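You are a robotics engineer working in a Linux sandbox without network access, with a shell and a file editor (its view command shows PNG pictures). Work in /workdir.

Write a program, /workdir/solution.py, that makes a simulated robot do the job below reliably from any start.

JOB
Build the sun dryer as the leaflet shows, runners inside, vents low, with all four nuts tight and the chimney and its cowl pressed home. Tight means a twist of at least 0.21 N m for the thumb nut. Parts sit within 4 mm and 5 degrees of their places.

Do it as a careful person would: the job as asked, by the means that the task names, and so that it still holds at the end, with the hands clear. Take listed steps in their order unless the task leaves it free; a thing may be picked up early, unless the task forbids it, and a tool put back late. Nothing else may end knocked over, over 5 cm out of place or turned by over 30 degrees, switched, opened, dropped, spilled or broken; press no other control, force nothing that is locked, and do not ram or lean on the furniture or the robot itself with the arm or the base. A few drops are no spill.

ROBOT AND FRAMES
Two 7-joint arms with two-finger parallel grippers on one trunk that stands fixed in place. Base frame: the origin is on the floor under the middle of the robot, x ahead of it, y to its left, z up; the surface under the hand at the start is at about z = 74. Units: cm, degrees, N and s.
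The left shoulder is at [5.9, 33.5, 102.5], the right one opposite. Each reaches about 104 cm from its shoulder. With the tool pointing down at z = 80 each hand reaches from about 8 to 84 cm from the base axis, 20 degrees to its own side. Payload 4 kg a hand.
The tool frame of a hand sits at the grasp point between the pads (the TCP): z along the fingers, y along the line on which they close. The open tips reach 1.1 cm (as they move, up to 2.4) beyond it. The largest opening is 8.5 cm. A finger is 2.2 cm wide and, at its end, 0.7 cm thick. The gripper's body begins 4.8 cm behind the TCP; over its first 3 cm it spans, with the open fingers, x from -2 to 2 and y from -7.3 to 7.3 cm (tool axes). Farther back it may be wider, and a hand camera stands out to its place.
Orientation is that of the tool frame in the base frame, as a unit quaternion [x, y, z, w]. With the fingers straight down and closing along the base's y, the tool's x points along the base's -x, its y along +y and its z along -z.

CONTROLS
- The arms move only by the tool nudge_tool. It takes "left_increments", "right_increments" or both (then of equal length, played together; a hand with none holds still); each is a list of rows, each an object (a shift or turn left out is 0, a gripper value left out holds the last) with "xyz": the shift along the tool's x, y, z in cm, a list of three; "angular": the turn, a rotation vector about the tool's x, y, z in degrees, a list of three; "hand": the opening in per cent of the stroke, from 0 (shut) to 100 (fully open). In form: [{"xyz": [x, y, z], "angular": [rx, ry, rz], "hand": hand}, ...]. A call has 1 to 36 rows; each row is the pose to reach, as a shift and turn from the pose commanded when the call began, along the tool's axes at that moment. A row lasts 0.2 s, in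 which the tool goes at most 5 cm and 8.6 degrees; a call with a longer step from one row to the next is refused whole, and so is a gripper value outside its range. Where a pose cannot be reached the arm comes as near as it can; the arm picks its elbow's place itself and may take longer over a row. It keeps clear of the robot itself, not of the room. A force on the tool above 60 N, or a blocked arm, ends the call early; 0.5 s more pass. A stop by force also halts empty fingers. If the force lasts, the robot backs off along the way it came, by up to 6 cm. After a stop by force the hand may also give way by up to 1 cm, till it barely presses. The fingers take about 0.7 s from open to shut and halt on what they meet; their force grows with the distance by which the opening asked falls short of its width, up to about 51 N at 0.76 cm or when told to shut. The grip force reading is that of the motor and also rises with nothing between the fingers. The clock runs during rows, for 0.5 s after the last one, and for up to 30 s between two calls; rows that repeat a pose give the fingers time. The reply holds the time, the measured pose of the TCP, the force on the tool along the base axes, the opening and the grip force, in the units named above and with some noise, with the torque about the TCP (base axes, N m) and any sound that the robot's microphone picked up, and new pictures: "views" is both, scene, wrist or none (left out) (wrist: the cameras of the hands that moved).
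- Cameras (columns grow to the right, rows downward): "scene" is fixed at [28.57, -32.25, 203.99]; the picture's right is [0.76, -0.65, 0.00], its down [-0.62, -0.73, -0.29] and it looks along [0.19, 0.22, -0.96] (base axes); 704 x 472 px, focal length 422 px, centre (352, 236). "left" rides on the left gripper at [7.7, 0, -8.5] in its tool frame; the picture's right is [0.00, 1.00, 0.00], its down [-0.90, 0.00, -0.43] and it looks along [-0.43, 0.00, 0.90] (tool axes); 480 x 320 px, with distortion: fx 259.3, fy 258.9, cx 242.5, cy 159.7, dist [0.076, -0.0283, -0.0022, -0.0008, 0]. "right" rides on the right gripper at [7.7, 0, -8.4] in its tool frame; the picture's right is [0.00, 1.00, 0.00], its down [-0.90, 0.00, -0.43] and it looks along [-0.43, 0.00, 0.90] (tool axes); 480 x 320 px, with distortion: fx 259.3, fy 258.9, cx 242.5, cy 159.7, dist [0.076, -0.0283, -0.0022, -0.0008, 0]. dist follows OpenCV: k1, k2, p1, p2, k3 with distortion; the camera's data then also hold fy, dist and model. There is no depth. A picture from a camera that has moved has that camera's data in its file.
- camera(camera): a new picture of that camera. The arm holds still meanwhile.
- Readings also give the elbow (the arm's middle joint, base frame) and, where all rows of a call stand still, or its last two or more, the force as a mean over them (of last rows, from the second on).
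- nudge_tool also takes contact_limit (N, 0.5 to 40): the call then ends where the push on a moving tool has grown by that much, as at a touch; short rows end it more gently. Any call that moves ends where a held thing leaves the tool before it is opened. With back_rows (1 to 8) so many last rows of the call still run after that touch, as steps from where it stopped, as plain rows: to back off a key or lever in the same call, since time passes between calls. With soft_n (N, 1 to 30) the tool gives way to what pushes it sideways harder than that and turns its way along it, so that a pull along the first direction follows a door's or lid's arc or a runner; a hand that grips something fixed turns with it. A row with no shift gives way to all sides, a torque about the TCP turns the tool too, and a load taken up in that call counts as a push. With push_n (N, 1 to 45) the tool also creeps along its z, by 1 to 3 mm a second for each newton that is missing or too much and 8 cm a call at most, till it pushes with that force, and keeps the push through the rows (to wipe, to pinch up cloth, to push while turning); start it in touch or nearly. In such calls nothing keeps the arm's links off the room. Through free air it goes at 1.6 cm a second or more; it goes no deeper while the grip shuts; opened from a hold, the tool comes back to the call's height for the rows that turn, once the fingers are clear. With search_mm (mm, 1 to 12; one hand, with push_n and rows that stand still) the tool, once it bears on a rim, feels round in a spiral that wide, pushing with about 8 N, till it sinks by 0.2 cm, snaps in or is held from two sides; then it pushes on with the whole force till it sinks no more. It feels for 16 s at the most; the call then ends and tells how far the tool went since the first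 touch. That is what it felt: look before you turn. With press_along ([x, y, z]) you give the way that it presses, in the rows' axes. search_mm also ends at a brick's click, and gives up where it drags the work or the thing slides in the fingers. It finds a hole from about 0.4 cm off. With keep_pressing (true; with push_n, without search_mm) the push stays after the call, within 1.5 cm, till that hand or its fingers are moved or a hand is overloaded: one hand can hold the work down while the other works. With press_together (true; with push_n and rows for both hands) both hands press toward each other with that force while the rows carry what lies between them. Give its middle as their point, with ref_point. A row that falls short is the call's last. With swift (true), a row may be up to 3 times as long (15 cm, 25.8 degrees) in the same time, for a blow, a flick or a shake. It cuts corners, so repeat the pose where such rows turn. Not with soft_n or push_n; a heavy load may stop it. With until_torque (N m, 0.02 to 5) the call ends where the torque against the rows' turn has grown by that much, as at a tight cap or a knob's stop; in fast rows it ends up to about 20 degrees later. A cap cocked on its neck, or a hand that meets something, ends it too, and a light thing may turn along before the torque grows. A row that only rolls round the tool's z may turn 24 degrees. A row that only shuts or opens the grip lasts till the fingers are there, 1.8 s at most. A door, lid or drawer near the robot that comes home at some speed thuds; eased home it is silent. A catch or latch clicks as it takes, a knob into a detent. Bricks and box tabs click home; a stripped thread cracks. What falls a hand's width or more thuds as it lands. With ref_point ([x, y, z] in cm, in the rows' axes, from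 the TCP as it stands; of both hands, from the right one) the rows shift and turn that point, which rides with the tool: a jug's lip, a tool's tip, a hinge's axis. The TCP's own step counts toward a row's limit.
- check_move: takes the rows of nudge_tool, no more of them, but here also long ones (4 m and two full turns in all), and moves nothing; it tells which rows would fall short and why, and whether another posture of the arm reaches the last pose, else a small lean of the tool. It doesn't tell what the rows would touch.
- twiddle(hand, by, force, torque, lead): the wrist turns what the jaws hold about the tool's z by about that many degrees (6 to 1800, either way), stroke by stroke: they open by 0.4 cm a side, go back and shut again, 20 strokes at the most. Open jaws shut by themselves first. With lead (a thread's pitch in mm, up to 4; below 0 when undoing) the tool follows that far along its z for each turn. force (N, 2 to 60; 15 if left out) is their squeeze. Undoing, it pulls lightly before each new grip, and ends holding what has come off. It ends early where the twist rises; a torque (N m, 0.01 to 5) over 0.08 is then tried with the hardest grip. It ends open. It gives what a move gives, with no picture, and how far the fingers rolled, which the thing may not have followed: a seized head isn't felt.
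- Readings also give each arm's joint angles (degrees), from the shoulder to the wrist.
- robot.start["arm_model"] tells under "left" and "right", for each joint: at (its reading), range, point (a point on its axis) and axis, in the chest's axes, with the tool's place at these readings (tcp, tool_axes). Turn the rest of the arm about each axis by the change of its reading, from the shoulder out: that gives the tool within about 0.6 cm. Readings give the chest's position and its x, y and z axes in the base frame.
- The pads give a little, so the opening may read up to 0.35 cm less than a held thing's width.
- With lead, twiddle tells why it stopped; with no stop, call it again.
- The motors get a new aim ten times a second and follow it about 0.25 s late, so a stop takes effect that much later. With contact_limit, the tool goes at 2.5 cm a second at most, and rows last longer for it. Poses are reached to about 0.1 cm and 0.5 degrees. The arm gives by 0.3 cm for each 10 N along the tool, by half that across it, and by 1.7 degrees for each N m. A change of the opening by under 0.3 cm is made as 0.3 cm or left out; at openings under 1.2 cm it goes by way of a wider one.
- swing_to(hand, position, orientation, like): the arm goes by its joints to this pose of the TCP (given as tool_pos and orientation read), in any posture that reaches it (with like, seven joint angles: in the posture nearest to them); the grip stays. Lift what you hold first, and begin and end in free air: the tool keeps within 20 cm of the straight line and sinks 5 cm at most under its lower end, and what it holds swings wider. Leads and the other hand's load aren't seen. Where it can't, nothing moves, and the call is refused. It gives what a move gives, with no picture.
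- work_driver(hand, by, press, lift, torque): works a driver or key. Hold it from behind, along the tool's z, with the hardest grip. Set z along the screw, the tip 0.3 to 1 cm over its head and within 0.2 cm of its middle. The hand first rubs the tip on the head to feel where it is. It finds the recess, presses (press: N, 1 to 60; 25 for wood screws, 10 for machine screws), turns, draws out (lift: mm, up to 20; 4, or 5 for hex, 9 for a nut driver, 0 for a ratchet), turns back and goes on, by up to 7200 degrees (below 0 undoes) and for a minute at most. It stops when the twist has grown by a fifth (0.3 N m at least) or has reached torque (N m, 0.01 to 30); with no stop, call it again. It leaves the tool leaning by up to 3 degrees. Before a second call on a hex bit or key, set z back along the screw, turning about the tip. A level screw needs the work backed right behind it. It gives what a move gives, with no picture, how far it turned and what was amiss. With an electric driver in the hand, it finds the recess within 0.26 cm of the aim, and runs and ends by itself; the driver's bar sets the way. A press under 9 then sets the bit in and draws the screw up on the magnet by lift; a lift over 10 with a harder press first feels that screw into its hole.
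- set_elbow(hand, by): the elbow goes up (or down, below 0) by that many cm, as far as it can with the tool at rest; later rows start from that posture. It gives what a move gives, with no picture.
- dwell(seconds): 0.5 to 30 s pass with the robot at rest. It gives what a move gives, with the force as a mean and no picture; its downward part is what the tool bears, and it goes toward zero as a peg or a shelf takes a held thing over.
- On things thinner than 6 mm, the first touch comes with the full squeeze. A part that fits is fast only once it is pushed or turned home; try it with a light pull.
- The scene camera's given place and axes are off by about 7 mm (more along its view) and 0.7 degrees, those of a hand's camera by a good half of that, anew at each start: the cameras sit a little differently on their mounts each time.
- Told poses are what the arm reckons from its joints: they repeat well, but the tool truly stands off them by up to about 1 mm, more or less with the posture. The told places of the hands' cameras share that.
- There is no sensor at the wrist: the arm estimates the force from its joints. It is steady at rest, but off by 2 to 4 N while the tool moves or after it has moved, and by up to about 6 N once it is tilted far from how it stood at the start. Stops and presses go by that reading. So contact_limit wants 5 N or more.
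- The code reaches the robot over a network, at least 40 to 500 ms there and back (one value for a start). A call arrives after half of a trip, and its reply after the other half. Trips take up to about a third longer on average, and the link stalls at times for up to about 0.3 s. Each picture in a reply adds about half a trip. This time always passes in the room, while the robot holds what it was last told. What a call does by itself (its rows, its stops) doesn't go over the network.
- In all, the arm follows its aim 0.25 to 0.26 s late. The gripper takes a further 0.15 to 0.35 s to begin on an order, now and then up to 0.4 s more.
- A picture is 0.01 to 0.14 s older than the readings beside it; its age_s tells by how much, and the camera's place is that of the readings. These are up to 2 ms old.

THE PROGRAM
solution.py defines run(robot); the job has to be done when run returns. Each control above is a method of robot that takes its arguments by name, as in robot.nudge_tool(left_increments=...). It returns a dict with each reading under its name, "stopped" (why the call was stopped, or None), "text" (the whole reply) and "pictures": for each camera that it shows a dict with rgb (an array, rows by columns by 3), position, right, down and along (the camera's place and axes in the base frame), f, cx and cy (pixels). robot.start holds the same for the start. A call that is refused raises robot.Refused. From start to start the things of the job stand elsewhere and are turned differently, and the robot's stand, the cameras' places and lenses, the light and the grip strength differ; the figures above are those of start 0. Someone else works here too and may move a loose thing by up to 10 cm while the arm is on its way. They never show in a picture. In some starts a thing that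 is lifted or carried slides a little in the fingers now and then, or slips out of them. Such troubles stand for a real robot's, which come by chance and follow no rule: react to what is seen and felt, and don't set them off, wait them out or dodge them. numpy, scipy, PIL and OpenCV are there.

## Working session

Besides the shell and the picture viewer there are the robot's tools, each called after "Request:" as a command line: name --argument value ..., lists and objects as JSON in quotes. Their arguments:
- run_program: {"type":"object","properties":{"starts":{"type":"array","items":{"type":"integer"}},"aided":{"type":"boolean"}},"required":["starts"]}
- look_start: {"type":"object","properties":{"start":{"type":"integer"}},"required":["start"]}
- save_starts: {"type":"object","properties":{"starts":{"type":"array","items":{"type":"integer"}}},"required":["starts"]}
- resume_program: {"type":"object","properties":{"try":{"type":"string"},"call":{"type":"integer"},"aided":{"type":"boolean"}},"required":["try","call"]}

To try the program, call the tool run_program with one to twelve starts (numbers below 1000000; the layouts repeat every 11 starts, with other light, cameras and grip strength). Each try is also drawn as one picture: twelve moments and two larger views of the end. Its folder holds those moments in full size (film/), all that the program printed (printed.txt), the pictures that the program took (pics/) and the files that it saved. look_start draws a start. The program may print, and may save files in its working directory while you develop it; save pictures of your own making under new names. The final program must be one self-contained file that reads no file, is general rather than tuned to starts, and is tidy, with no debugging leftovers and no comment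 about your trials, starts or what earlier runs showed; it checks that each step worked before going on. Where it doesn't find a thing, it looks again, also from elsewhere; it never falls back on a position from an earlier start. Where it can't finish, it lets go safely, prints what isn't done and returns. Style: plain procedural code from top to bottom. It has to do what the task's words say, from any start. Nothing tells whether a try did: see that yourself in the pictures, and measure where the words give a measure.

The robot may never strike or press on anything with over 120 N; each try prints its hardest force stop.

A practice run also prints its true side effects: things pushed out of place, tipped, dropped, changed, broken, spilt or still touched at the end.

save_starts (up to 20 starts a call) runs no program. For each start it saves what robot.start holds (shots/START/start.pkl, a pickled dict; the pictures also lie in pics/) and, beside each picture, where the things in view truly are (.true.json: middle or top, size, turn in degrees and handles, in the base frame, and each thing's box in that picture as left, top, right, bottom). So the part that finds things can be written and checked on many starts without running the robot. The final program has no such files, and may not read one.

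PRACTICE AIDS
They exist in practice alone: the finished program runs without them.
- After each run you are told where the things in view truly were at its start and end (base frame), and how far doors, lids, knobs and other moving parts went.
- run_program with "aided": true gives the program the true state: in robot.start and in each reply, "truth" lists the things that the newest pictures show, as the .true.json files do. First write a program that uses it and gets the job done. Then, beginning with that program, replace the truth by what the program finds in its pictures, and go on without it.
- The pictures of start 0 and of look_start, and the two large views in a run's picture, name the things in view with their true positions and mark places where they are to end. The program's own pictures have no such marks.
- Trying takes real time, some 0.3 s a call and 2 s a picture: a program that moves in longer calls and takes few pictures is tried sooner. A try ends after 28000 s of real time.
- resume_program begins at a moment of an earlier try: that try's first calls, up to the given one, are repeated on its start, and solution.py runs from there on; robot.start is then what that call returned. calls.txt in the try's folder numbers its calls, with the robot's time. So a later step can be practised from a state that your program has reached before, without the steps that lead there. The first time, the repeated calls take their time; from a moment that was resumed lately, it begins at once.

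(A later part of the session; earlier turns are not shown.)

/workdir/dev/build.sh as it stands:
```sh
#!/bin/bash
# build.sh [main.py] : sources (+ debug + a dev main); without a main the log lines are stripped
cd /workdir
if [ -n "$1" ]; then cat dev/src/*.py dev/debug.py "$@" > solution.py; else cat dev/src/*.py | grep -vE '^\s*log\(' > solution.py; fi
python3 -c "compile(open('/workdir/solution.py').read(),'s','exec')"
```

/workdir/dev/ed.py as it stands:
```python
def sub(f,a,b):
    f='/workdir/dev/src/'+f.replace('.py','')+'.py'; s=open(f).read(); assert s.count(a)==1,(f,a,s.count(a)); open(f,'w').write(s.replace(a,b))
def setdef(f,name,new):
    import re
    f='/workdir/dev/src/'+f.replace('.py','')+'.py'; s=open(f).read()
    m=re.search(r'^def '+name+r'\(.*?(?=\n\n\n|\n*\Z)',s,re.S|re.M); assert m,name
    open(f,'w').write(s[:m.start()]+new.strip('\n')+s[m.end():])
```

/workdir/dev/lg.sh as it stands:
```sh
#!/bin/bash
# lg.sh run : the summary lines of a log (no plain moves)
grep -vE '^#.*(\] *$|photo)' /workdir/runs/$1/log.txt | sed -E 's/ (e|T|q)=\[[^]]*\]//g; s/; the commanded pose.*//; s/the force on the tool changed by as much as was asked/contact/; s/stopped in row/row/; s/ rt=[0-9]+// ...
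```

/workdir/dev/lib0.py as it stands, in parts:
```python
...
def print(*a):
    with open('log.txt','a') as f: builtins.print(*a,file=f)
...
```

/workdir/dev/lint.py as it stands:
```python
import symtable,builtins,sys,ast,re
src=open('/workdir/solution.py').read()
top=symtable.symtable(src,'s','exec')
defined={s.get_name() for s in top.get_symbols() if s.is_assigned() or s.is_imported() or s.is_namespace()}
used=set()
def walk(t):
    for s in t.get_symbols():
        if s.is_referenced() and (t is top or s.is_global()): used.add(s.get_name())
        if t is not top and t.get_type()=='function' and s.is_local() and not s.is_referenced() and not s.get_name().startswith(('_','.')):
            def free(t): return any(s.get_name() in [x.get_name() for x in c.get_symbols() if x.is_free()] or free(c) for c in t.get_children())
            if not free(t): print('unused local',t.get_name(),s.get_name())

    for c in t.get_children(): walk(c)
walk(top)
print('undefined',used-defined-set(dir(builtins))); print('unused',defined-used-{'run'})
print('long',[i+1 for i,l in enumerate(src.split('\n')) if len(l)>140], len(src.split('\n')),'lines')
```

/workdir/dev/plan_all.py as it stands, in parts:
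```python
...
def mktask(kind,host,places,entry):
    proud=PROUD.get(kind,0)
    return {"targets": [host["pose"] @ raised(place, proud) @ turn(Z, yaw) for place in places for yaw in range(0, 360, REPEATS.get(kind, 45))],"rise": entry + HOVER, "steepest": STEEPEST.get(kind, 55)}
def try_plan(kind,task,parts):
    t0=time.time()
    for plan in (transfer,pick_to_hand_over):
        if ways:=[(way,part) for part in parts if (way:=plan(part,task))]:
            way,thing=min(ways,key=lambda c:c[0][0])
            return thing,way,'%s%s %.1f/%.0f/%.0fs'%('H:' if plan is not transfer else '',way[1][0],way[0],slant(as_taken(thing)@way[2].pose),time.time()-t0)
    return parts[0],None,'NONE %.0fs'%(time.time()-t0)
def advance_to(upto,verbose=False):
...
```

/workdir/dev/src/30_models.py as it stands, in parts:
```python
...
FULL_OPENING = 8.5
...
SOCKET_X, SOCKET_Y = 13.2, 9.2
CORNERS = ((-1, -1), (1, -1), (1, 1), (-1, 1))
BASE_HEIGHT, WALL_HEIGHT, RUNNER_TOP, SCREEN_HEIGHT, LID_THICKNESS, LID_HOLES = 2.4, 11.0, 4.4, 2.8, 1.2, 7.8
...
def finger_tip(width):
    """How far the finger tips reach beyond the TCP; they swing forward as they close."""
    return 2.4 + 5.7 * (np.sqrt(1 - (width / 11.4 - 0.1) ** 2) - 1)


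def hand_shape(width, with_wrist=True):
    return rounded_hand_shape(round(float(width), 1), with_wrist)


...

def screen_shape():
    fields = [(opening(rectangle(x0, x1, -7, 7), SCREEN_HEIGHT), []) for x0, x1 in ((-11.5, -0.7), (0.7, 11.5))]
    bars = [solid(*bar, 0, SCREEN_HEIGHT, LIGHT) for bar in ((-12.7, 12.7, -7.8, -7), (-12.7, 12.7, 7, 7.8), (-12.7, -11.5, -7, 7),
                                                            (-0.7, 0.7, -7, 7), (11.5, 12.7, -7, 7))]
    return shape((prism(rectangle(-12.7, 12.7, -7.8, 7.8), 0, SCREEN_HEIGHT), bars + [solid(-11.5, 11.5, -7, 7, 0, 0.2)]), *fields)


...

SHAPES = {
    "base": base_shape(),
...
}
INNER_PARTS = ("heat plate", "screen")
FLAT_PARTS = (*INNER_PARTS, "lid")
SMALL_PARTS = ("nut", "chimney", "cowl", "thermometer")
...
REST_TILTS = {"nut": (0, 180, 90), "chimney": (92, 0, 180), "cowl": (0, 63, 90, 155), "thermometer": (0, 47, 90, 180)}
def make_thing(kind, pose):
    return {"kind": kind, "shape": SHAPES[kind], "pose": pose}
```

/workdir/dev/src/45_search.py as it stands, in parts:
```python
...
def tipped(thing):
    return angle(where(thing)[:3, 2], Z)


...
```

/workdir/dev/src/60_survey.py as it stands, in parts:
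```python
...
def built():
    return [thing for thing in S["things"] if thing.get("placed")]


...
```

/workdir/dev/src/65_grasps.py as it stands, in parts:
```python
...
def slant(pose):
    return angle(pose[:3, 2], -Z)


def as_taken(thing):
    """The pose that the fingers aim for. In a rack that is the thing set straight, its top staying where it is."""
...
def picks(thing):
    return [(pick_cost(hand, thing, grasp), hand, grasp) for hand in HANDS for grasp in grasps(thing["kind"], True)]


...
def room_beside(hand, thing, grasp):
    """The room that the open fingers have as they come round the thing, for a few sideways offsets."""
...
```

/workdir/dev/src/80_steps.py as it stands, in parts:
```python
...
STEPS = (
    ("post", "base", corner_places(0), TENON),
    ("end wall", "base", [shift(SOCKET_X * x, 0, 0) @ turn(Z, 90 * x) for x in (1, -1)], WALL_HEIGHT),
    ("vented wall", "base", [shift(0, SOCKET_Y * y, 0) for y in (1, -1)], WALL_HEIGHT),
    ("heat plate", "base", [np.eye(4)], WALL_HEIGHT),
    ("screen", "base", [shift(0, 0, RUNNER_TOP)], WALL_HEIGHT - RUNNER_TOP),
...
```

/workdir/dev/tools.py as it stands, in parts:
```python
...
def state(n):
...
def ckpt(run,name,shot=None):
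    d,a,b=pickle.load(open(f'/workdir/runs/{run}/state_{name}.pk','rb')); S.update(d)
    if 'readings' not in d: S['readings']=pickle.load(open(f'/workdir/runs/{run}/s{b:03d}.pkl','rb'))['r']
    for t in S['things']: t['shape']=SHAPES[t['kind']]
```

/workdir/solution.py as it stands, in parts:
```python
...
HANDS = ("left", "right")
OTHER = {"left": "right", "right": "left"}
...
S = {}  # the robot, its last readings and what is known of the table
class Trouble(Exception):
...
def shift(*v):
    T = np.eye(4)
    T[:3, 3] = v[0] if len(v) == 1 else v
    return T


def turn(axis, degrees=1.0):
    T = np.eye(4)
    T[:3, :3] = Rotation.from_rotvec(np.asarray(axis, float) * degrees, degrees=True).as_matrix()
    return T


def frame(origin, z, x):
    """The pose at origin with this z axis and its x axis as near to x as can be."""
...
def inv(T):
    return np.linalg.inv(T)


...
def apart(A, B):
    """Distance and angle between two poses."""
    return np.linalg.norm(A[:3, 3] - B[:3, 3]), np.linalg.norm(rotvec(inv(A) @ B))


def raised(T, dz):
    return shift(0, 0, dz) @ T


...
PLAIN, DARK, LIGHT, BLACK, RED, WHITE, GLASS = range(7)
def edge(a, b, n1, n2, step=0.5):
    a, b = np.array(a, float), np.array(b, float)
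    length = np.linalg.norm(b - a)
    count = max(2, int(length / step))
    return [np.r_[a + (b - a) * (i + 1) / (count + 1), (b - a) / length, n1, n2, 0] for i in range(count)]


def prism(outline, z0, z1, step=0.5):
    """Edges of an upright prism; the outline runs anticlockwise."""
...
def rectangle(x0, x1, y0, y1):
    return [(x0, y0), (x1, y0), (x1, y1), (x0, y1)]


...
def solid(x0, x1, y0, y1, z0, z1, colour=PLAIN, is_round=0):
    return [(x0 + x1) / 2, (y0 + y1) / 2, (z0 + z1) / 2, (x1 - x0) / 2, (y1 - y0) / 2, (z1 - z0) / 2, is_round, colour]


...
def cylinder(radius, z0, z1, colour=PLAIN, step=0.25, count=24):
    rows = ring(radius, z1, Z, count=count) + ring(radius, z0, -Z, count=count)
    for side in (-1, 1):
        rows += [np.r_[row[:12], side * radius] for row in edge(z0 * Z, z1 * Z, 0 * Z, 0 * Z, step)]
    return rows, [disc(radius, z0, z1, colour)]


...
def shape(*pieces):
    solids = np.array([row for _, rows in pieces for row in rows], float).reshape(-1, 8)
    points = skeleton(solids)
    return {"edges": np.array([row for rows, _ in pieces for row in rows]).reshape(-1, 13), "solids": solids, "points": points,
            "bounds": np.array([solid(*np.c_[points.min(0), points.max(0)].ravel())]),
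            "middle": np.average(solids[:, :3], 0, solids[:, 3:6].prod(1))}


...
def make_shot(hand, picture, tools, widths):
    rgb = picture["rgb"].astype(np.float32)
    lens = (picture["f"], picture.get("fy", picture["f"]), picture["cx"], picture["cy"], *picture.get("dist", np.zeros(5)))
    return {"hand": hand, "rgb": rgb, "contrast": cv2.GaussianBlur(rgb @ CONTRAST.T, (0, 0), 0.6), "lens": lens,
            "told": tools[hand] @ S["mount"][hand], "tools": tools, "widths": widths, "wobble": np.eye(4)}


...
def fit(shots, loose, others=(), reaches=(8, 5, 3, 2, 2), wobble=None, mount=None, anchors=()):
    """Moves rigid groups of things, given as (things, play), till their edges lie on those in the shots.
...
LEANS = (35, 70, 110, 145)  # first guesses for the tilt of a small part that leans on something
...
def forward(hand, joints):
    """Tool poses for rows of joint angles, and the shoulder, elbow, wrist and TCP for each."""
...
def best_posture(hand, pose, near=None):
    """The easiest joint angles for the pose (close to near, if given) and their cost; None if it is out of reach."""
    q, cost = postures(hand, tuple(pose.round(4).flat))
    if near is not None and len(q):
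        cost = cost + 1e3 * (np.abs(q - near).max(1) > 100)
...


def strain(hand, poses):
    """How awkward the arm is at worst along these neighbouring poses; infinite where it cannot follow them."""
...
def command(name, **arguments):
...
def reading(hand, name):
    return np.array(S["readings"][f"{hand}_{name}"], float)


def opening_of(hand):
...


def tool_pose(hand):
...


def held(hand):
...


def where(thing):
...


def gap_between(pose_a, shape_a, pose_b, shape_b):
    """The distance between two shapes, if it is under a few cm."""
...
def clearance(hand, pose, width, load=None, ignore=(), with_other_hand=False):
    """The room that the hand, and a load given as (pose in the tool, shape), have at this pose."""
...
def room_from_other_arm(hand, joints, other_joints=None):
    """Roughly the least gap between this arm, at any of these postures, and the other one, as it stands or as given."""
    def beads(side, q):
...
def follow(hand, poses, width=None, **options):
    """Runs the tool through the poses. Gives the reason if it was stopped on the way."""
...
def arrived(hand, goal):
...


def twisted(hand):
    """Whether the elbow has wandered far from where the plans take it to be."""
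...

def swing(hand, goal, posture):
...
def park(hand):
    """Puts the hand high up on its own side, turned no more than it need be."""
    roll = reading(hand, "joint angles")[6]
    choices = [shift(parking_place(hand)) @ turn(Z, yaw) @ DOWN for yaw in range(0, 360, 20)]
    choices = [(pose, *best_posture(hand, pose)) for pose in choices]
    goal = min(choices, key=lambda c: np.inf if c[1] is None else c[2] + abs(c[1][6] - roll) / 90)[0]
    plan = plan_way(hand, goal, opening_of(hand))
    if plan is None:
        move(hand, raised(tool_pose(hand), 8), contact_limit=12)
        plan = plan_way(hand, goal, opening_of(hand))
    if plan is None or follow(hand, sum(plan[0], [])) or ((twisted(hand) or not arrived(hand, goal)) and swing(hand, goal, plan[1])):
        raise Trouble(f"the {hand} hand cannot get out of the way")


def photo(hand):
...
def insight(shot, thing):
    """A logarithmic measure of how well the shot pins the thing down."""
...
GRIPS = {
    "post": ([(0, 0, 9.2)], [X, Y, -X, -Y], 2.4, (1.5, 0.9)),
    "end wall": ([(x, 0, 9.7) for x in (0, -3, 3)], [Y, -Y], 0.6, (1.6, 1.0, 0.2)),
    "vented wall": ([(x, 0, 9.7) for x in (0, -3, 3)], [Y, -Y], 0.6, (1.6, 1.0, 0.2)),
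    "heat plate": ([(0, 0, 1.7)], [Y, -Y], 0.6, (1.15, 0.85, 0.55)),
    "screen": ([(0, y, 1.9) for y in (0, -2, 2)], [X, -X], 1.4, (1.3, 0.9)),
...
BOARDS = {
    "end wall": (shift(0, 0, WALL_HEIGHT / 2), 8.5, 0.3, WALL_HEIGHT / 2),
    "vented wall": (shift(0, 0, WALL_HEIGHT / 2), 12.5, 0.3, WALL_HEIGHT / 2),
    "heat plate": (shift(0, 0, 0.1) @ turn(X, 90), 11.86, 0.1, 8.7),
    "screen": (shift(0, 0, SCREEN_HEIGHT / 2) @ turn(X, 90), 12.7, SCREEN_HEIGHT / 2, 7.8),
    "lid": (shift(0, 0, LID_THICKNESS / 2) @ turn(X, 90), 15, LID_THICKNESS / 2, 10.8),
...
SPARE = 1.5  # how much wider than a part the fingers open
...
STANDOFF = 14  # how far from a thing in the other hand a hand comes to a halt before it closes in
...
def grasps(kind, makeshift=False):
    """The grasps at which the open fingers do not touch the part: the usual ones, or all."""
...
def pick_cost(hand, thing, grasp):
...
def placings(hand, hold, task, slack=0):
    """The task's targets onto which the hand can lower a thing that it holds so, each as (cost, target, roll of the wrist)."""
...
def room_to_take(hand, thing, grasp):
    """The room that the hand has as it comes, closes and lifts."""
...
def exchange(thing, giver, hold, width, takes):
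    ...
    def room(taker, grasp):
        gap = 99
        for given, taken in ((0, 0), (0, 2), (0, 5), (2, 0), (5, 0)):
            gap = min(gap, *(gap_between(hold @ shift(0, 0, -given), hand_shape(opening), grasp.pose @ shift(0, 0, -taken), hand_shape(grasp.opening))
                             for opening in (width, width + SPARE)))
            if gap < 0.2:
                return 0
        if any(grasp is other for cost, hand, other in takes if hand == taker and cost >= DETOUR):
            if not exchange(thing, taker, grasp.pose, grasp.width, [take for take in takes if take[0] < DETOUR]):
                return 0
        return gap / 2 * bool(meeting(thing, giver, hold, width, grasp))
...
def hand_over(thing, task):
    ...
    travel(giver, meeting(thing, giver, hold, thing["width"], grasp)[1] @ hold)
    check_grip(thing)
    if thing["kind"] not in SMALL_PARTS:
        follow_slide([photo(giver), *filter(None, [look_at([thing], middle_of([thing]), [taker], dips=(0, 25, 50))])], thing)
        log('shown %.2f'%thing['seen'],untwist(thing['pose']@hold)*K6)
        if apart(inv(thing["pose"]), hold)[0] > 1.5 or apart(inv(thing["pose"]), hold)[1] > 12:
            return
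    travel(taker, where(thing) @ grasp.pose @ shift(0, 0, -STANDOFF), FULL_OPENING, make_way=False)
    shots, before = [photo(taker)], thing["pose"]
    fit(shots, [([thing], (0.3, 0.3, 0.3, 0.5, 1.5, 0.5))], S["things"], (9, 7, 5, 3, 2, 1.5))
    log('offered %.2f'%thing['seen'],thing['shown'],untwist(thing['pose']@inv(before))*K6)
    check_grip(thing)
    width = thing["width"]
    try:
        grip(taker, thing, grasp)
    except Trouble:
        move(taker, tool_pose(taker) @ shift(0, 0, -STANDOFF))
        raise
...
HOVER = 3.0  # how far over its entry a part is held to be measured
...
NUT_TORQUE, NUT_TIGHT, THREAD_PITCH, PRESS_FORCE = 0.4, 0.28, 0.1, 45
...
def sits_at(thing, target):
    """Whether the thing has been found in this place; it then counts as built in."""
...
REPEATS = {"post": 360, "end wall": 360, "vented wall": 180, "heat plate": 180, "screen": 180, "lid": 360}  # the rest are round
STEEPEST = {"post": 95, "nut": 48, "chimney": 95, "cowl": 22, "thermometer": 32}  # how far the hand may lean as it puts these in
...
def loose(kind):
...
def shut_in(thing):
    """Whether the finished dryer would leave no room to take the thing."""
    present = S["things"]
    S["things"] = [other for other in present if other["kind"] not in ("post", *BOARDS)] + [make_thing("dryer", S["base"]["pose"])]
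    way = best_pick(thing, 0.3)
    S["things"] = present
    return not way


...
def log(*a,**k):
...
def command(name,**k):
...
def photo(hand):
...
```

```bash
cd /workdir; grep -v photo runs/026_start38/log.txt | sed -E 's/ (T|q)=\[[^]]*\]//g; s/; the commanded.*//' | cut -c1-230 | head -30
```

```text
SLIDE nut [ 4.   -0.04  0.01] left 1.9 2.2 slant 45
#261 t=589.7 rt=855 fetch/slide_free/set_opening l nudge n=1  p=[55.0, -13.34, 96.36] e=[0.02, 0.02, -0.0, -0.0, -0.0, -0.0] F=[3.0, 1.4, 0.2] w=0.0 
#262 t=596.2 rt=863 fetch/slide_free/travel l nudge n=29  p=[70.45, -1.21, 80.85] e=[0.03, -0.11, -0.02, -0.03, 0.17, -0.19] F=[1.9, 1.6, -0.1] w=0.0 
#263 t=599.5 rt=867 install/fetch/slide_free l nudge n=13 {'contact_limit': 6} p=[70.46, -1.08, 77.67] e=[0.04, 0.02, 0.6, -0.03, 0.17, -0.19] F=[2.5, 1.6, 3.4] w=0.0 stopped in row 13 (left hand): the force on the tool changed by
#264 t=601.8 rt=871 install/fetch/slide_free l nudge n=7 {'push_n': 8, 'press_along': [0.0029286235469329408, -0.7074554959169189, 0.7067518266414785]} p=[74.5, -1.19, 77.67] e=[0.04, -0.07, -0.01, -0.36, -0.53, 0.22] F=[-1.9, 0.4
#265 t=602.7 rt=872 slide_free/withdraw/set_opening l nudge n=1  p=[74.5, -1.18, 77.67] e=[-0.0, 0.01, 0.0, -0.0, 0.0, -0.0] F=[-1.5, -0.2, 10.4] w=0.0 
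#266 t=604.5 rt=875 fetch/slide_free/withdraw l nudge n=4  p=[74.4, 0.36, 81.52] e=[-0.09, 0.12, -0.55, 0.36, -0.06, 0.15] F=[1.9, 0.1, -1.5] w=0.0 
#267 t=608.3 rt=879 find_again/look_at/travel l nudge n=13  p=[73.14, -1.24, 96.52] e=[0.15, -0.02, -0.01, -0.0, 0.05, -0.22] F=[2.4, 1.4, 1.6] w=8.53 
#269 t=613.7 rt=885 find_again/look_at/travel l nudge n=21  p=[69.58, 6.45, 94.08] e=[-0.06, -0.03, 0.1, 0.17, 0.43, 0.15] F=[2.3, 0.5, 2.9] w=8.53 
FOUND AGAIN nut 2 0.81 [73.78 -1.91 73.99] tip 0 True
TROUBLE there is no way to take the nut to its place
PLAN nut transfer right 1.9 slant 15 (2.7, 4.2, 0.75, 0.8)
#271 t=617.8 rt=891 look_before_grasp/travel/set_opening r nudge n=1  p=[43.4, -33.41, 104.61] e=[-0.12, -0.1, 0.02, 0.0, 0.0, 0.0] F=[1.0, 0.0, -1.6] w=4.2 
#272 t=621.2 rt=894 look_before_grasp/travel/park l nudge n=12  p=[47.86, 45.96, 105.96] e=[-0.14, -0.04, -0.04, -0.08, -0.22, 0.12] F=[1.4, 0.0, 1.6] w=8.53 
#273 t=626.8 rt=900 pick_up/look_before_grasp/travel r nudge n=24  p=[73.77, -2.51, 84.13] e=[0.03, -0.04, -0.04, 0.1, -0.14, -0.02] F=[1.5, -0.5, 0.0] w=4.2 
pre-grasp nut 0.85 42.0 [ 0.05 -0.16 -0.04 -0.03 -0.01  9.88]
#275 t=628.5 rt=903 fetch/pick_up/grip r nudge n=3  p=[73.94, -2.62, 80.58] e=[0.06, 0.01, 0.06, -0.26, 0.25, 0.05] F=[0.1, 0.7, 0.0] w=4.2 
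#276 t=630.8 rt=905 fetch/pick_up/grip r nudge n=8 {'contact_limit': 9} p=[73.81, -2.63, 77.06] e=[-0.07, -0.0, -0.06, 0.16, -0.13, -0.01] F=[1.4, 0.4, 1.0] w=4.16 
#277 t=632.6 rt=907 pick_up/grip/set_opening r nudge n=1  p=[73.82, -2.62, 77.06] e=[0.01, 0.01, 0.0, -0.0, 0.0, 0.0] F=[1.3, 0.4, 0.9] w=2.68 
#278 t=634.4 rt=910 fetch/pick_up/lift r nudge n=5  p=[73.85, -2.63, 80.73] e=[0.03, -0.01, 0.07, -0.0, 0.0, 0.0] F=[1.3, 0.5, -1.0] w=2.68 
#279 t=639.6 rt=919 advance/install/travel r nudge n=18  p=[46.4, -0.5, 95.57] e=[0.06, 0.1, -0.06, -0.09, -0.05, -0.16] F=[0.8, -0.2, -0.5] w=2.68 
in hand 1 0.83 26.0 [-0.06  0.01  0.13 -0.02 -0.59 -0.  ] host 0.00 all 0.73 [ 0.03  0.08 -0.02  0.01 -0.    0.15]
#281 t=642.4 rt=924 advance/install/lower r nudge n=5 {'contact_limit': 9} p=[46.39, -0.78, 93.23] e=[-0.07, -0.07, 0.01, -0.08, -0.09, 0.09] F=[1.1, 0.4, -1.5] w=2.68 
#282 t=644.1 rt=929 advance/install/lower r nudge n=5 {'contact_limit': 7} p=[46.41, -0.65, 92.3] e=[-0.05, 0.06, 0.03, 0.09, -0.04, 0.19] F=[-0.8, 2.0, -0.3] w=2.68 
#283 t=645.0 rt=932 advance/install/lower r nudge n=1 {'contact_limit': 9} p=[46.46, -0.69, 92.3] e=[0.0, 0.02, 0.23, 0.28, 0.13, 0.19] F=[-1.9, 2.7, 3.0] w=2.68 
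lowered False [ 0.02  0.03  0.14  0.29 -0.1   0.19]
#284 t=646.4 rt=936 let_go/withdraw/set_opening r nudge n=1  p=[46.44, -0.78, 92.07] e=[-0.02, -0.09, -0.23, -0.04, 0.05, -0.51] F=[-0.6, 1.5, -0.4] w=4.2 
#285 t=648.0 rt=937 install/let_go/withdraw r nudge n=4  p=[46.87, -1.11, 97.01] e=[0.08, 0.04, 0.01, -0.05, -0.09, -0.15] F=[2.8, 0.7, -0.8] w=4.2 
placed 0.91 nut 42.0 [0.13 0.09 0.09 0.12 0.04 0.05]
#287 t=650.2 rt=940 tighten/reach_down/travel r nudge n=6  p=[45.98, -0.1, 95.13] e=[-0.05, -0.0, -0.0, -0.0, -0.0, 0.2] F=[1.2, 0.9, -0.1] w=4.2 
```

```bash
cd /workdir; dev/build.sh; awk 'length>125{n++} length>130{m++} length>140{k++} END{print n,m,k,NR}' solution.py; grep -vE '^\s*log\(' -n dev/src/*.py | awk -F: '{l=$0; sub(/^[^:]*:[^:]*:/,"",l); if(length(l)>130) print $0}' | sed 's#dev/src/##' | cut -c1-200
```

```text
67 41 8 2186
30_models.py:37:    sockets = [(opening(np.array(rectangle(-0.7, 0.7, -0.7, 0.7)) + (SOCKET_X * x, SOCKET_Y * y), 0, 0.25), []) for x, y in CORNERS]
30_models.py:62:    bars = [solid(*bar, 0, SCREEN_HEIGHT, LIGHT) for bar in ((-12.7, 12.7, -7.8, -7), (-12.7, 12.7, 7, 7.8), (-12.7, -11.5, -7, 7),
30_models.py:64:    return shape((prism(rectangle(-12.7, 12.7, -7.8, 7.8), 0, SCREEN_HEIGHT), bars + [solid(-11.5, 11.5, -7, 7, 0, 0.2)]), *fields)
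30_models.py:75:    return shape((prism(rectangle(-15, 15, -10.8, 10.8), 0, top) + rims, bars + [solid(-11.8, 11.8, -7.6, 7.6, 0.05, top - 0.2, GLASS)]),
30_models.py:108:    "chimney": shape(cylinder(1.6, 0.4, CHIMNEY_HEIGHT, BLACK), cylinder(1.88, 0, 0.4, BLACK, 0.12), cylinder(1.5, -SPIGOT, 0, BLACK)),
30_models.py:114:    "nut stand": shape(box(-10, 10, -2.2, 2.2, 0, STAND_HEIGHT, DARK), ([], [solid(x - 0.2, x + 0.2, -0.2, 0.2, 0, 2) for x in (-7.2, -2.4, 2.4, 7.2)])),
30_models.py:116:    "leaflet": shape((edge((0, -21, 0), (0, 21, 0), -X, 0 * Z, 1) + [row for y in (-21, 21) for row in edge((0, y, 0), (10.2, y, 27.9), -X, 0 * Z, 1)],
30_models.py:117:                      [solid(0, 1.6, -21, 21, 0, 0.3, WHITE)] + [solid(0.364 * z, 12, -21, 21, z, z + 4) for z in range(0, 28, 4)])),
45_search.py:17:        colours = np.select([(warm > 0.85) & (bright > -1.4), grey & (bright < -0.15), grey, warm < 0.36, yellow > 1.6 * (warm - 0.46)],
45_search.py:80:    heights = np.linspace(min(spots[:, 2].max(), S["table"] + 14) - 0.1, spots[:, 2].min() + 0.1, 2 + min(12, int(np.ptp(spots[:, 2]))))
45_search.py:93:    scores = [np.mean([cv2.filter2D(seen, -1, cv2.warpAffine(pattern, cv2.getRotationMatrix2D((half, half), -yaw, 1), pattern.shape))
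45_search.py:171:    """Searches the area for a group of things that rest in a usual way and gives them their poses. Says whether they were found."""
47_strays.py:33:    return [cv2.remap(layer, project(shot, points).astype(np.float32) / 2, None, cv2.INTER_LINEAR) for shot, layer in zip(shots, layers)]
47_strays.py:57:        steps = dice.normal(size=(count, brood, 6)) * dice.uniform(size=(count, brood, 1)) * scale * (np.arange(brood) > 0)[:, None]
47_strays.py:73:        lays = [turn(Z, yaw) @ turn(Y, tilt) for tilt in REST_TILTS[kind] + LEANS for yaw in range(0, 360, 30 if tilt % 180 else 360)]
50_arm.py:25:    links = [np.tile(S["shoulder"], (len(q), 1))] + [length * axes[:, :, 2] for length, axes in zip(S["links"], (upper, fore, tool))]
50_arm.py:45:    elbow = np.cos(lift) * ahead + np.sin(lift) * (np.outer(np.cos(np.radians(swivel)), up) - np.outer(np.sin(np.radians(swivel)), inward))
50_arm.py:148:    mine, theirs = beads(hand, joints), beads(OTHER[hand], reading(OTHER[hand], "joint angles") if other_joints is None else other_joints)
50_arm.py:222:    return [pose for i, (a, b) in enumerate(legs) for pose in (between(a, b, 1.5, 4) if min(room[max(i - 1, 0):i + 2]) < 3 else [b])]
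50_arm.py:307:    if plan is None or follow(hand, sum(plan[0], [])) or ((twisted(hand) or not arrived(hand, goal)) and swing(hand, goal, plan[1])):
50_arm.py:313:    S["last shot"][hand] = make_shot(hand, picture, {side: tool_pose(side) for side in HANDS}, {side: opening_of(side) for side in HANDS})
60_survey.py:43:    views = [(merit, hand, pose) for hand in hands if not held(hand) for merit, pose in best_views(hand, subjects, target, distances, dips, taken)[:3]]
60_survey.py:176:    """Looks for a thing that has fallen or been moved, round about the middle. Says whether it was found; if not it is forgotten."""
60_survey.py:181:        subjects = [thing] if closer else [marker for marker in markers if sum(insight(shot, marker) > 0 for shot in shots) < 2] or markers
65_grasps.py:43:        pose = shift(point) @ turn(line, tilt) @ frame(0 * Z, ahead, np.cross(line, ahead)) @ shift(0, 0, depth - finger_tip(width))
65_grasps.py:48:    """Grasps all round a board. Some are aslant, to get a finger under a wall that lies flat; it swings into line as it is lifted."""
65_grasps.py:53:    for (point, inward), line, (depth, penalty), (tilt, lean) in itertools.product(rim, (Y, -Y), ((2.2, 1), (1.4, 1.5), (0.8, 3)), ways):
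65_grasps.py:152:    """The best of the options, which begin with their cost, that has room; little room adds to the cost. None if there is none."""
65_grasps.py:190:    options = [(cost + abs(roll - reading(hand, "joint angles")[6]) / 300, target) for cost, target, roll in placings(hand, hold, task, slack)]
65_grasps.py:205:        gaps = [room_from_other_arm(giver, best_posture(giver, pose @ hold)[0], best_posture(taker, pose @ grasp.pose @ shift(0, 0, -STANDOFF))[0])]
65_grasps.py:206:        gaps += [clearance(hand, pose @ end @ shift(0, 0, -back), FULL_OPENING, load, [thing]) - 2 for back in (0, STANDOFF) if gaps[0] > 0.5
65_grasps.py:226:            gap = min(gap, *(gap_between(hold @ shift(0, 0, -given), hand_shape(opening), grasp.pose @ shift(0, 0, -taken), hand_shape(grasp.opening))
70_handling.py:49:        cost += (pull > 0 or yaw != 0) * (2 + pull / 4 + abs(yaw) / 20) + 0.2 * strain(hand, [step @ tool_pose(hand) for step in moves])
70_handling.py:99:    if pick_cost(hand, thing, grasp) == np.inf or room_to_take(hand, thing, grasp) < 0.05 or apart(thing["pose"], expected)[1] > 45:
70_handling.py:109:    """Finds how the thing sits in the fingers, even if it has slid or turned in them; a stray wall may also be the other way round."""
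75_placing.py:139:    reply = command("twiddle", hand=hand, by=degrees, lead=10 * sign * THREAD_PITCH, torque=NUT_TORQUE if sign > 0 else 2 * NUT_TORQUE)
77_sliding.py:8:        return min(gap_between(shift(way + 0.4 * Z) @ thing["pose"], thing["shape"], where(other), other["shape"]) for other in others)
80_steps.py:50:    task = {"targets": [host["pose"] @ raised(place, proud) @ turn(Z, yaw) for place in places for yaw in range(0, 360, REPEATS.get(kind, 45))],
80_steps.py:52:    if any(sits_at(part, target) for part in loose(kind) if not part.get("hand") and part["seen"] > 0.6 for target in task["targets"]):
80_steps.py:128:    options = [(cost + strain(hand, [place @ inv(thing["pose"])]), raised(place, 4) @ inv(thing["pose"])) for cost, place in places]
80_steps.py:142:    S["things"] = [other for other in present if other["kind"] not in ("post", *BOARDS)] + [make_thing("dryer", S["base"]["pose"])]
```

```bash
cd /workdir; cp -r dev/src dev/src_bak2; cat > dev/e1.py <<'E'
exec(open('/workdir/dev/ed.py').read())
sub('30_models','''    sockets = [(opening(np.array(rectangle(-0.7, 0.7, -0.7, 0.7)) + (SOCKET_X * x, SOCKET_Y * y), 0, 0.25), []) for x, y in CORNERS]
''','''    square = np.array(rectangle(-0.7, 0.7, -0.7, 0.7))
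    sockets = [(opening(square + (SOCKET_X * x, SOCKET_Y * y), 0, 0.25), []) for x, y in CORNERS]
''')
setdef('30_models','screen_shape','''def screen_shape():
    fields = [(opening(rectangle(x0, x1, -7, 7), SCREEN_HEIGHT), []) for x0, x1 in ((-11.5, -0.7), (0.7, 11.5))]
    bars = [solid(*bar, 0, SCREEN_HEIGHT, LIGHT) for bar in
            ((-12.7, 12.7, -7.8, -7), (-12.7, 12.7, 7, 7.8), (-12.7, -11.5, -7, 7), (-0.7, 0.7, -7, 7), (11.5, 12.7, -7, 7))]
    mesh = solid(-11.5, 11.5, -7, 7, 0, 0.2)
    return shape((prism(rectangle(-12.7, 12.7, -7.8, 7.8), 0, SCREEN_HEIGHT), bars + [mesh]), *fields)''')
sub('30_models','''    return shape((prism(rectangle(-15, 15, -10.8, 10.8), 0, top) + rims, bars + [solid(-11.8, 11.8, -7.6, 7.6, 0.05, top - 0.2, GLASS)]),
''','''    glazing = solid(-11.8, 11.8, -7.6, 7.6, 0.05, top - 0.2, GLASS)
    return shape((prism(rectangle(-15, 15, -10.8, 10.8), 0, top) + rims, bars + [glazing]),
''')
sub('30_models','cylinder(1.88, 0, 0.4, BLACK, 0.12), cylinder(1.5','cylinder(1.88, 0, 0.4, BLACK, 0.12),\n                     cylinder(1.5')
sub('30_models','STAND_HEIGHT, DARK), ([], [solid','STAND_HEIGHT, DARK),\n                       ([], [solid')
s=open('/workdir/dev/src/30_models.py').read(); a=s.index('    "leaflet": shape('); b=s.index('}\nINNER_PARTS')
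s=s[:a]+'    "leaflet": leaflet_shape(),\n'+s[b:]
s=s.replace('SHAPES = {','''def leaflet_shape():
    """The origin is at the middle of the lower edge; the sheet leans back toward +x."""
    sides = [row for y in (-21, 21) for row in edge((0, y, 0), (10.2, y, 27.9), -X, 0 * Z, 1)]
    steps = [solid(0.364 * z, 12, -21, 21, z, z + 4) for z in range(0, 28, 4)]
    return shape((edge((0, -21, 0), (0, 21, 0), -X, 0 * Z, 1) + sides, [solid(0, 1.6, -21, 21, 0, 0.3, WHITE)] + steps))


SHAPES = {''')
open('/workdir/dev/src/30_models.py','w').write(s)
sub('45_search','''        colours = np.select([(warm > 0.85) & (bright > -1.4), grey & (bright < -0.15), grey, warm < 0.36, yellow > 1.6 * (warm - 0.46)],
                            [RED, BLACK, WHITE, PLAIN, LIGHT], DARK)
''','''        tests = {RED: (warm > 0.85) & (bright > -1.4), BLACK: grey & (bright < -0.15), WHITE: grey,
                 PLAIN: warm < 0.36, LIGHT: yellow > 1.6 * (warm - 0.46)}
        colours = np.select(list(tests.values()), list(tests), DARK)
''')
sub('45_search','''    heights = np.linspace(min(spots[:, 2].max(), S["table"] + 14) - 0.1, spots[:, 2].min() + 0.1, 2 + min(12, int(np.ptp(spots[:, 2]))))
''','''    bottom, top = spots[:, 2].min(), spots[:, 2].max()
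    heights = np.linspace(min(top, S["table"] + 14) - 0.1, bottom + 0.1, 2 + min(12, int(top - bottom)))
''')
sub('45_search','''    scores = [np.mean([cv2.filter2D(seen, -1, cv2.warpAffine(pattern, cv2.getRotationMatrix2D((half, half), -yaw, 1), pattern.shape))
                       for seen, pattern in sections], 0)[half:-half, half:-half] for yaw in yaws]
''','''    warps = [cv2.getRotationMatrix2D((half, half), -yaw, 1) for yaw in yaws]
    scores = [np.mean([cv2.filter2D(seen, -1, cv2.warpAffine(pattern, warp, pattern.shape))
                       for seen, pattern in sections], 0)[half:-half, half:-half] for warp in warps]
''')
sub('45_search','Searches the area for a group of things that rest in a usual way and gives them their poses. Says whether they were found.','Searches the area for a group of things that rest in a usual way. Says whether it found their poses.')
sub('47_strays','cv2.INTER_LINEAR) for shot, layer in zip(shots, layers)]','cv2.INTER_LINEAR)\n            for shot, layer in zip(shots, layers)]')
sub('47_strays','''dice.uniform(size=(count, brood, 1)) * scale * (np.arange(brood) > 0)[:, None]
''','''dice.uniform(size=(count, brood, 1)) * scale
        steps[:, 0] = 0
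''')
sub('47_strays','for tilt in REST_TILTS[kind] + LEANS for yaw','for tilt in REST_TILTS[kind] + LEANS\n                for yaw')
sub('50_arm','''    links = [np.tile(S["shoulder"], (len(q), 1))] + [length * axes[:, :, 2] for length, axes in zip(S["links"], (upper, fore, tool))]
    line = np.cumsum(np.stack(links, 1), 1)
''','''    links = [length * axes[:, :, 2] for length, axes in zip(S["links"], (upper, fore, tool))]
    line = S["shoulder"] + np.cumsum(np.stack([0 * links[0], *links], 1), 1)
''')
sub('50_arm','''    elbow = np.cos(lift) * ahead + np.sin(lift) * (np.outer(np.cos(np.radians(swivel)), up) - np.outer(np.sin(np.radians(swivel)), inward))
''','''    outward = np.outer(np.cos(np.radians(swivel)), up) - np.outer(np.sin(np.radians(swivel)), inward)
    elbow = np.cos(lift) * ahead + np.sin(lift) * outward
''')
sub('50_arm','''    mine, theirs = beads(hand, joints), beads(OTHER[hand], reading(OTHER[hand], "joint angles") if other_joints is None else other_joints)
    return np.linalg.norm(mine[:, None] - theirs[None], axis=2).min() - 11''','''    theirs = beads(OTHER[hand], reading(OTHER[hand], "joint angles") if other_joints is None else other_joints)
    return np.linalg.norm(beads(hand, joints)[:, None] - theirs[None], axis=2).min() - 11''')
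sub('50_arm','    return [pose for i, (a, b) in enumerate(legs) for pose in','    return [pose for i, (a, b) in enumerate(legs)\n            for pose in')
sub('50_arm','''    if plan is None or follow(hand, sum(plan[0], [])) or ((twisted(hand) or not arrived(hand, goal)) and swing(hand, goal, plan[1])):
''','''    stuck = plan is None or follow(hand, sum(plan[0], []))
    if stuck or ((twisted(hand) or not arrived(hand, goal)) and swing(hand, goal, plan[1])):
''')
sub('50_arm','''    S["last shot"][hand] = make_shot(hand, picture, {side: tool_pose(side) for side in HANDS}, {side: opening_of(side) for side in HANDS})
''','''    tools, widths = {side: tool_pose(side) for side in HANDS}, {side: opening_of(side) for side in HANDS}
    S["last shot"][hand] = make_shot(hand, picture, tools, widths)
''')
sub('60_survey','    views = [(merit, hand, pose) for hand in hands if not held(hand) for merit, pose in best','    views = [(score, hand, pose) for hand in hands if not held(hand)\n             for score, pose in best')
sub('60_survey','Looks for a thing that has fallen or been moved, round about the middle. Says whether it was found; if not it is forgotten.','Looks round the middle for a thing that has fallen or been moved. Says whether it was found; if not, it is forgotten.')
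sub('60_survey','''        subjects = [thing] if closer else [marker for marker in markers if sum(insight(shot, marker) > 0 for shot in shots) < 2] or markers
''','''        unseen = [marker for marker in markers if sum(insight(shot, marker) > 0 for shot in shots) < 2]
        subjects = [thing] if closer else unseen or markers
''')
sub('65_grasps','''        pose = shift(point) @ turn(line, tilt) @ frame(0 * Z, ahead, np.cross(line, ahead)) @ shift(0, 0, depth - finger_tip(width))
''','''        pose = shift(point) @ turn(line, tilt) @ frame((depth - finger_tip(width)) * ahead, ahead, np.cross(line, ahead))
''')
sub('65_grasps','Grasps all round a board. Some are aslant, to get a finger under a wall that lies flat; it swings into line as it is lifted.','Grasps all round a board. Some are aslant, to get a finger under a wall that lies flat; lifted, it swings into line.')
sub('65_grasps','''    for (point, inward), line, (depth, penalty), (tilt, lean) in itertools.product(rim, (Y, -Y), ((2.2, 1), (1.4, 1.5), (0.8, 3)), ways):
''','''    depths = (2.2, 1), (1.4, 1.5), (0.8, 3)
    for (point, inward), line, (depth, penalty), (tilt, lean) in itertools.product(rim, (Y, -Y), depths, ways):
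''')
sub('65_grasps','The best of the options, which begin with their cost, that has room; little room adds to the cost. None if there is none.','The best option that has room, if any. Each begins with its cost, to which little room adds.')
sub('65_grasps','''    options = [(cost + abs(roll - reading(hand, "joint angles")[6]) / 300, target) for cost, target, roll in placings(hand, hold, task, slack)]
''','''    roll = reading(hand, "joint angles")[6]
    options = [(cost + abs(last - roll) / 300, target) for cost, target, last in placings(hand, hold, task, slack)]
''')
sub('65_grasps','''        gaps = [room_from_other_arm(giver, best_posture(giver, pose @ hold)[0], best_posture(taker, pose @ grasp.pose @ shift(0, 0, -STANDOFF))[0])]
        gaps += [clearance(hand, pose @ end @ shift(0, 0, -back), FULL_OPENING, load, [thing]) - 2 for back in (0, STANDOFF) if gaps[0] > 0.5
''','''        waiting, _ = best_posture(taker, pose @ grasp.pose @ shift(0, 0, -STANDOFF))
        gaps = [room_from_other_arm(giver, best_posture(giver, pose @ hold)[0], waiting)]
        gaps += [clearance(hand, pose @ end @ shift(0, 0, -back), FULL_OPENING, load, [thing]) - 2
                 for back in (0, STANDOFF) if gaps[0] > 0.5
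''')
sub('65_grasps','''        for given, taken in ((0, 0), (0, 2), (0, 5), (2, 0), (5, 0)):
            gap = min(gap, *(gap_between(hold @ shift(0, 0, -given), hand_shape(opening), grasp.pose @ shift(0, 0, -taken), hand_shape(grasp.opening))
                             for opening in (width, width + SPARE)))
''','''        for (given, taken), spare in itertools.product(((0, 0), (0, 2), (0, 5), (2, 0), (5, 0)), (0, SPARE)):
            gap = min(gap, gap_between(hold @ shift(0, 0, -given), hand_shape(width + spare),
                                       grasp.pose @ shift(0, 0, -taken), hand_shape(grasp.opening)))
''')
sub('70_handling','''abs(yaw) / 20) + 0.2 * strain(hand, [step @ tool_pose(hand) for step in moves])
        choices.append((cost, moves))''','''abs(yaw) / 20)
        choices.append((cost + 0.2 * strain(hand, [step @ tool_pose(hand) for step in moves]), moves))''')
sub('70_handling','''    if pick_cost(hand, thing, grasp) == np.inf or room_to_take(hand, thing, grasp) < 0.05 or apart(thing["pose"], expected)[1] > 45:
''','''    turned = apart(thing["pose"], expected)[1]
    if turned > 45 or pick_cost(hand, thing, grasp) == np.inf or room_to_take(hand, thing, grasp) < 0.05:
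''')
sub('70_handling','Finds how the thing sits in the fingers, even if it has slid or turned in them; a stray wall may also be the other way round.','Finds how the thing sits in the fingers, even if it has slid or turned; a stray wall may be the other way round.')
sub('70_handling','''    shots, before = [photo(taker)], thing["pose"]
    fit(shots, [([thing], (0.3''','''    log('' if (before:=thing["pose"]) is not None else '',end='')
    fit([photo(taker)], [([thing], (0.3''')
sub('75_placing','''    reply = command("twiddle", hand=hand, by=degrees, lead=10 * sign * THREAD_PITCH, torque=NUT_TORQUE if sign > 0 else 2 * NUT_TORQUE)
''','''    torque = NUT_TORQUE if sign > 0 else 2 * NUT_TORQUE
    reply = command("twiddle", hand=hand, by=degrees, lead=10 * sign * THREAD_PITCH, torque=torque)
''')
sub('77_sliding','''        return min(gap_between(shift(way + 0.4 * Z) @ thing["pose"], thing["shape"], where(other), other["shape"]) for other in others)
''','''        pose = shift(way + 0.4 * Z) @ thing["pose"]
        return min(gap_between(pose, thing["shape"], where(other), other["shape"]) for other in others)
''')
sub('80_steps','''    task = {"targets": [host["pose"] @ raised(place, proud) @ turn(Z, yaw) for place in places for yaw in range(0, 360, REPEATS.get(kind, 45))],
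            "rise": entry + HOVER, "steepest": STEEPEST.get(kind, 55)}
    if any(sits_at(part, target) for part in loose(kind) if not part.get("hand") and part["seen"] > 0.6 for target in task["targets"]):
''','''    yaws = range(0, 360, REPEATS.get(kind, 45))
    targets = [host["pose"] @ raised(place, proud) @ turn(Z, yaw) for place in places for yaw in yaws]
    task = {"targets": targets, "rise": entry + HOVER, "steepest": STEEPEST.get(kind, 55)}
    if any(sits_at(part, target) for part in loose(kind) if not part.get("hand") and part["seen"] > 0.6 for target in targets):
''')
sub('80_steps','''    options = [(cost + strain(hand, [place @ inv(thing["pose"])]), raised(place, 4) @ inv(thing["pose"])) for cost, place in places]
    load, width = (thing["pose"], thing["shape"]), thing["width"] + SPARE
''','''    hold, load, width = inv(thing["pose"]), (thing["pose"], thing["shape"]), thing["width"] + SPARE
    options = [(cost + strain(hand, [place @ hold]), raised(place @ hold, 4)) for cost, place in places]
''')
sub('80_steps','''    present = S["things"]
    S["things"] = [other for other in present if other["kind"] not in ("post", *BOARDS)] + [make_thing("dryer", S["base"]["pose"])]
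''','''    present, dryer = S["things"], make_thing("dryer", S["base"]["pose"])
    S["things"] = [other for other in present if other["kind"] not in ("post", *BOARDS)] + [dryer]
''')
E
python3 dev/e1.py && dev/build.sh && awk 'length>130' solution.py; python3 dev/lint.py | grep -v "unused local"; cat > dev/t.py <<'E'
from plan_all import *
import glob
old={}; exec(''.join(open(f).read() for f in sorted(glob.glob('/workdir/dev/src_bak2/*.py'))),old)
for k in SHAPES: assert all(np.allclose(SHAPES[k][n],old['SHAPES'][k][n]) for n in SHAPES[k]),k
for k in GRIPS: assert all(np.allclose(a.pose,b.pose) for a,b in zip(grasps(k,True),old['grasps'](k,True))) and len(grasps(k,True))==len(old['grasps'](k,True))
state(8); old['S'].update(S); q=np.array([10,30,-20,70,10,60,100.]); assert np.allclose(forward('right',q)[1],old['forward']('right',q)[1])
print(advance_to(11,True))
E
cd dev; timeout 550 python3 t.py
```

```text
undefined set()
unused set()
long [] 2217 lines
post: r 0.4/0/1s r 0.8/0/0s r 0.8/0/0s r 0.8/0/0s end : r 0.6/5/0s r 0.6/5/0s vent: r 0.9/5/0s r 1.8/21/0s heat: l 0.6/0/0s scre: r 0.6/0/0s scre: r 0.8/0/0s lid: l 0.8/0/0s nut: l 0.5/0/3s l 0.6/0/1s l 1.9/15/0s H:r 1.8/0/41s chim: l 5.1/22/1s ther: NONE 5s cowl: r 0.2/0/1s
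```

```bash
cd /workdir; cat > dev/t.py <<'E'
from plan_all import *
for run in ('023_start30','023_start31'):
  ckpt(run,'9'); t=loose('thermometer')[0]; print(t['pose'][:3,3],tipped(t),t['pose'][:3,2],t.get('stray'),S['base']['pose'][:3,3])
  _,hk,places,entry=STEPS[9]; task=mktask('thermometer',next(x for x in built() if x['kind']=='lid'),places,entry)
  print(try_plan('thermometer',task,[t])[2])
  rows=[]
  for c,h,g in sorted([p for p in picks(t) if p[0]<np.inf],key=lambda p:p[0]):
    pose=as_taken(t)@g.pose
    r=max(room_beside(h,t,g))[0]
    if r>-0.1: rows.append((round(c,1),h,round(slant(pose)),pose[:3,2].round(2),round(pose[2,3],2),round(r,2),round(room_to_take(h,t,g),2)))
  for r in rows[:14]: print(*r)
state(8); t=loose('thermometer')[0]; print(t['pose'][:3,3],tipped(t),t['pose'][:3,2],t.get('stray'))
E
cd dev; timeout 550 python3 t.py; cd ..; for r in 023_start30 023_start31; do dev/lg.sh $r | sed -n '/CHECKPOINT 9/,/CHECKPOINT 10/p'; done
```

```text
[31.845  6.867 73.983] 47.646304087033954 [0.719 0.172 0.674] True [50.873 -6.35  76.337]
H:r 0.7/12/19s
0.7 right 12 [ 0.21  0.05 -0.98] 77.48 0.66 0.66
0.8 left 12 [ 0.21  0.05 -0.98] 77.48 0.66 0.66
1.1 right 32 [-0.15 -0.5  -0.85] 77.26 0.01 -0.07
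1.7 right 32 [ 0.52  0.12 -0.84] 77.25 0.37 0.37
1.7 left 32 [-0.15 -0.5  -0.85] 77.26 0.01 -0.07
2.0 right 32 [ 0.52  0.12 -0.84] 77.25 0.37 0.37
2.2 left 32 [ 0.52  0.12 -0.84] 77.25 0.37 0.37
3.9 left 32 [ 0.52  0.12 -0.84] 77.25 0.37 0.37
6.0 right 52 [ 0.77  0.18 -0.61] 76.85 0.07 -0.08
[ 26.986 -17.712  74.141] 46.987915156456154 [-0.052  0.729  0.682] None [ 45.099 -19.495  76.345]
r 3.1/47/0s
0.0 left 3 [-0.    0.05 -1.  ] 77.7 0.75 0.57
0.1 left 7 [ 0.01 -0.12 -0.99] 77.69 0.75 0.61
0.5 right 17 [ 0.02 -0.29 -0.96] 77.63 0.74 0.64
0.6 left 17 [ 0.02 -0.29 -0.96] 77.63 0.74 0.64
0.7 left 13 [-0.02  0.22 -0.97] 77.66 0.71 0.53
0.8 left 7 [ 0.01 -0.12 -0.99] 77.69 0.75 0.61
0.8 right 27 [ 0.03 -0.45 -0.89] 77.51 0.75 0.68
0.9 left 17 [ 0.02 -0.29 -0.96] 77.63 0.74 0.64
1.0 right 17 [ 0.02 -0.29 -0.96] 77.63 0.74 0.64
1.1 right 7 [ 0.01 -0.12 -0.99] 77.69 0.75 0.61
1.3 left 3 [-0.    0.05 -1.  ] 77.7 0.75 0.57
1.4 right 7 [ 0.01 -0.12 -0.99] 77.69 0.75 0.61
1.5 right 37 [ 0.04 -0.6  -0.8 ] 77.35 0.75 0.72
1.6 left 27 [ 0.03 -0.45 -0.89] 77.51 0.75 0.68
[35.594  5.976 74.141] 47.0104627461659 [-0.595  0.425  0.682] None
CHECKPOINT 9 call 371
PLAN thermometer pick_to_hand_over right 0.7 slant 12 (4.0, 5.5, 0.75, 0.5)
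pre-grasp thermometer 0.86 38.0 [ 0. -0.07 0.01 -0.63 -0.31 0.57]
HANDOVER thermometer right 31.5 119.84009097817685
offered 0.84 52.0 [ 0.03 -0.01 -0.03 -0. -0.36 0.01]
HANDOVER thermometer left 0.6 179.9369072953059
offered 0.86 40.0 [-0.07 -0.01 -0.04 0.02 0.07 -0. ]
in hand 2 0.80 82.0 [-0.04 0.01 -0.02 0. 0.13 0. ] host 0.81 all 0.74 [-0.01 -0.03 -0.01 -0.02 0.09 0.08]
lowered False [-0.02 0.02 -0. 0.28 -0.23 -0.24]
placed 0.89 40.0 [-0.08 0. 0.1 -0.07 0. -0.24]
STEP DONE thermometer
CHECKPOINT 10 call 411
CHECKPOINT 9 call 409
PLAN thermometer transfer right 3.1 slant 47 (4.0, 5.5, 0.75, 0.0)
pre-grasp thermometer 0.77 40.0 [ 0.18 0.18 0.2 1.9 -0. -1.77]
in hand 2 0.73 78.0 [ 0.24 -0.02 0.21 0.02 -6.62 -0. ] host 0.91 all 0.75 [ 0.07 0.06 -0.03 0.22 -0.12 0. ]
#422 t=938.2 advance/install/lower r nudge n=2 p=[44.69, -11.96, 91.73] F=[-0.8, -0.3, 0.7] w=3.97 row 2 (right hand): contact
lowered False [-0.03 -0. 0.59 -0.16 0.15 0.14]
searched [0.14 0.01 0.12 0.66 0.4 0.81]
placed 0.91 40.0 [-0.03 -0.09 0.12 0.08 0.08 0.81]
STEP DONE thermometer
CHECKPOINT 10 call 426
```

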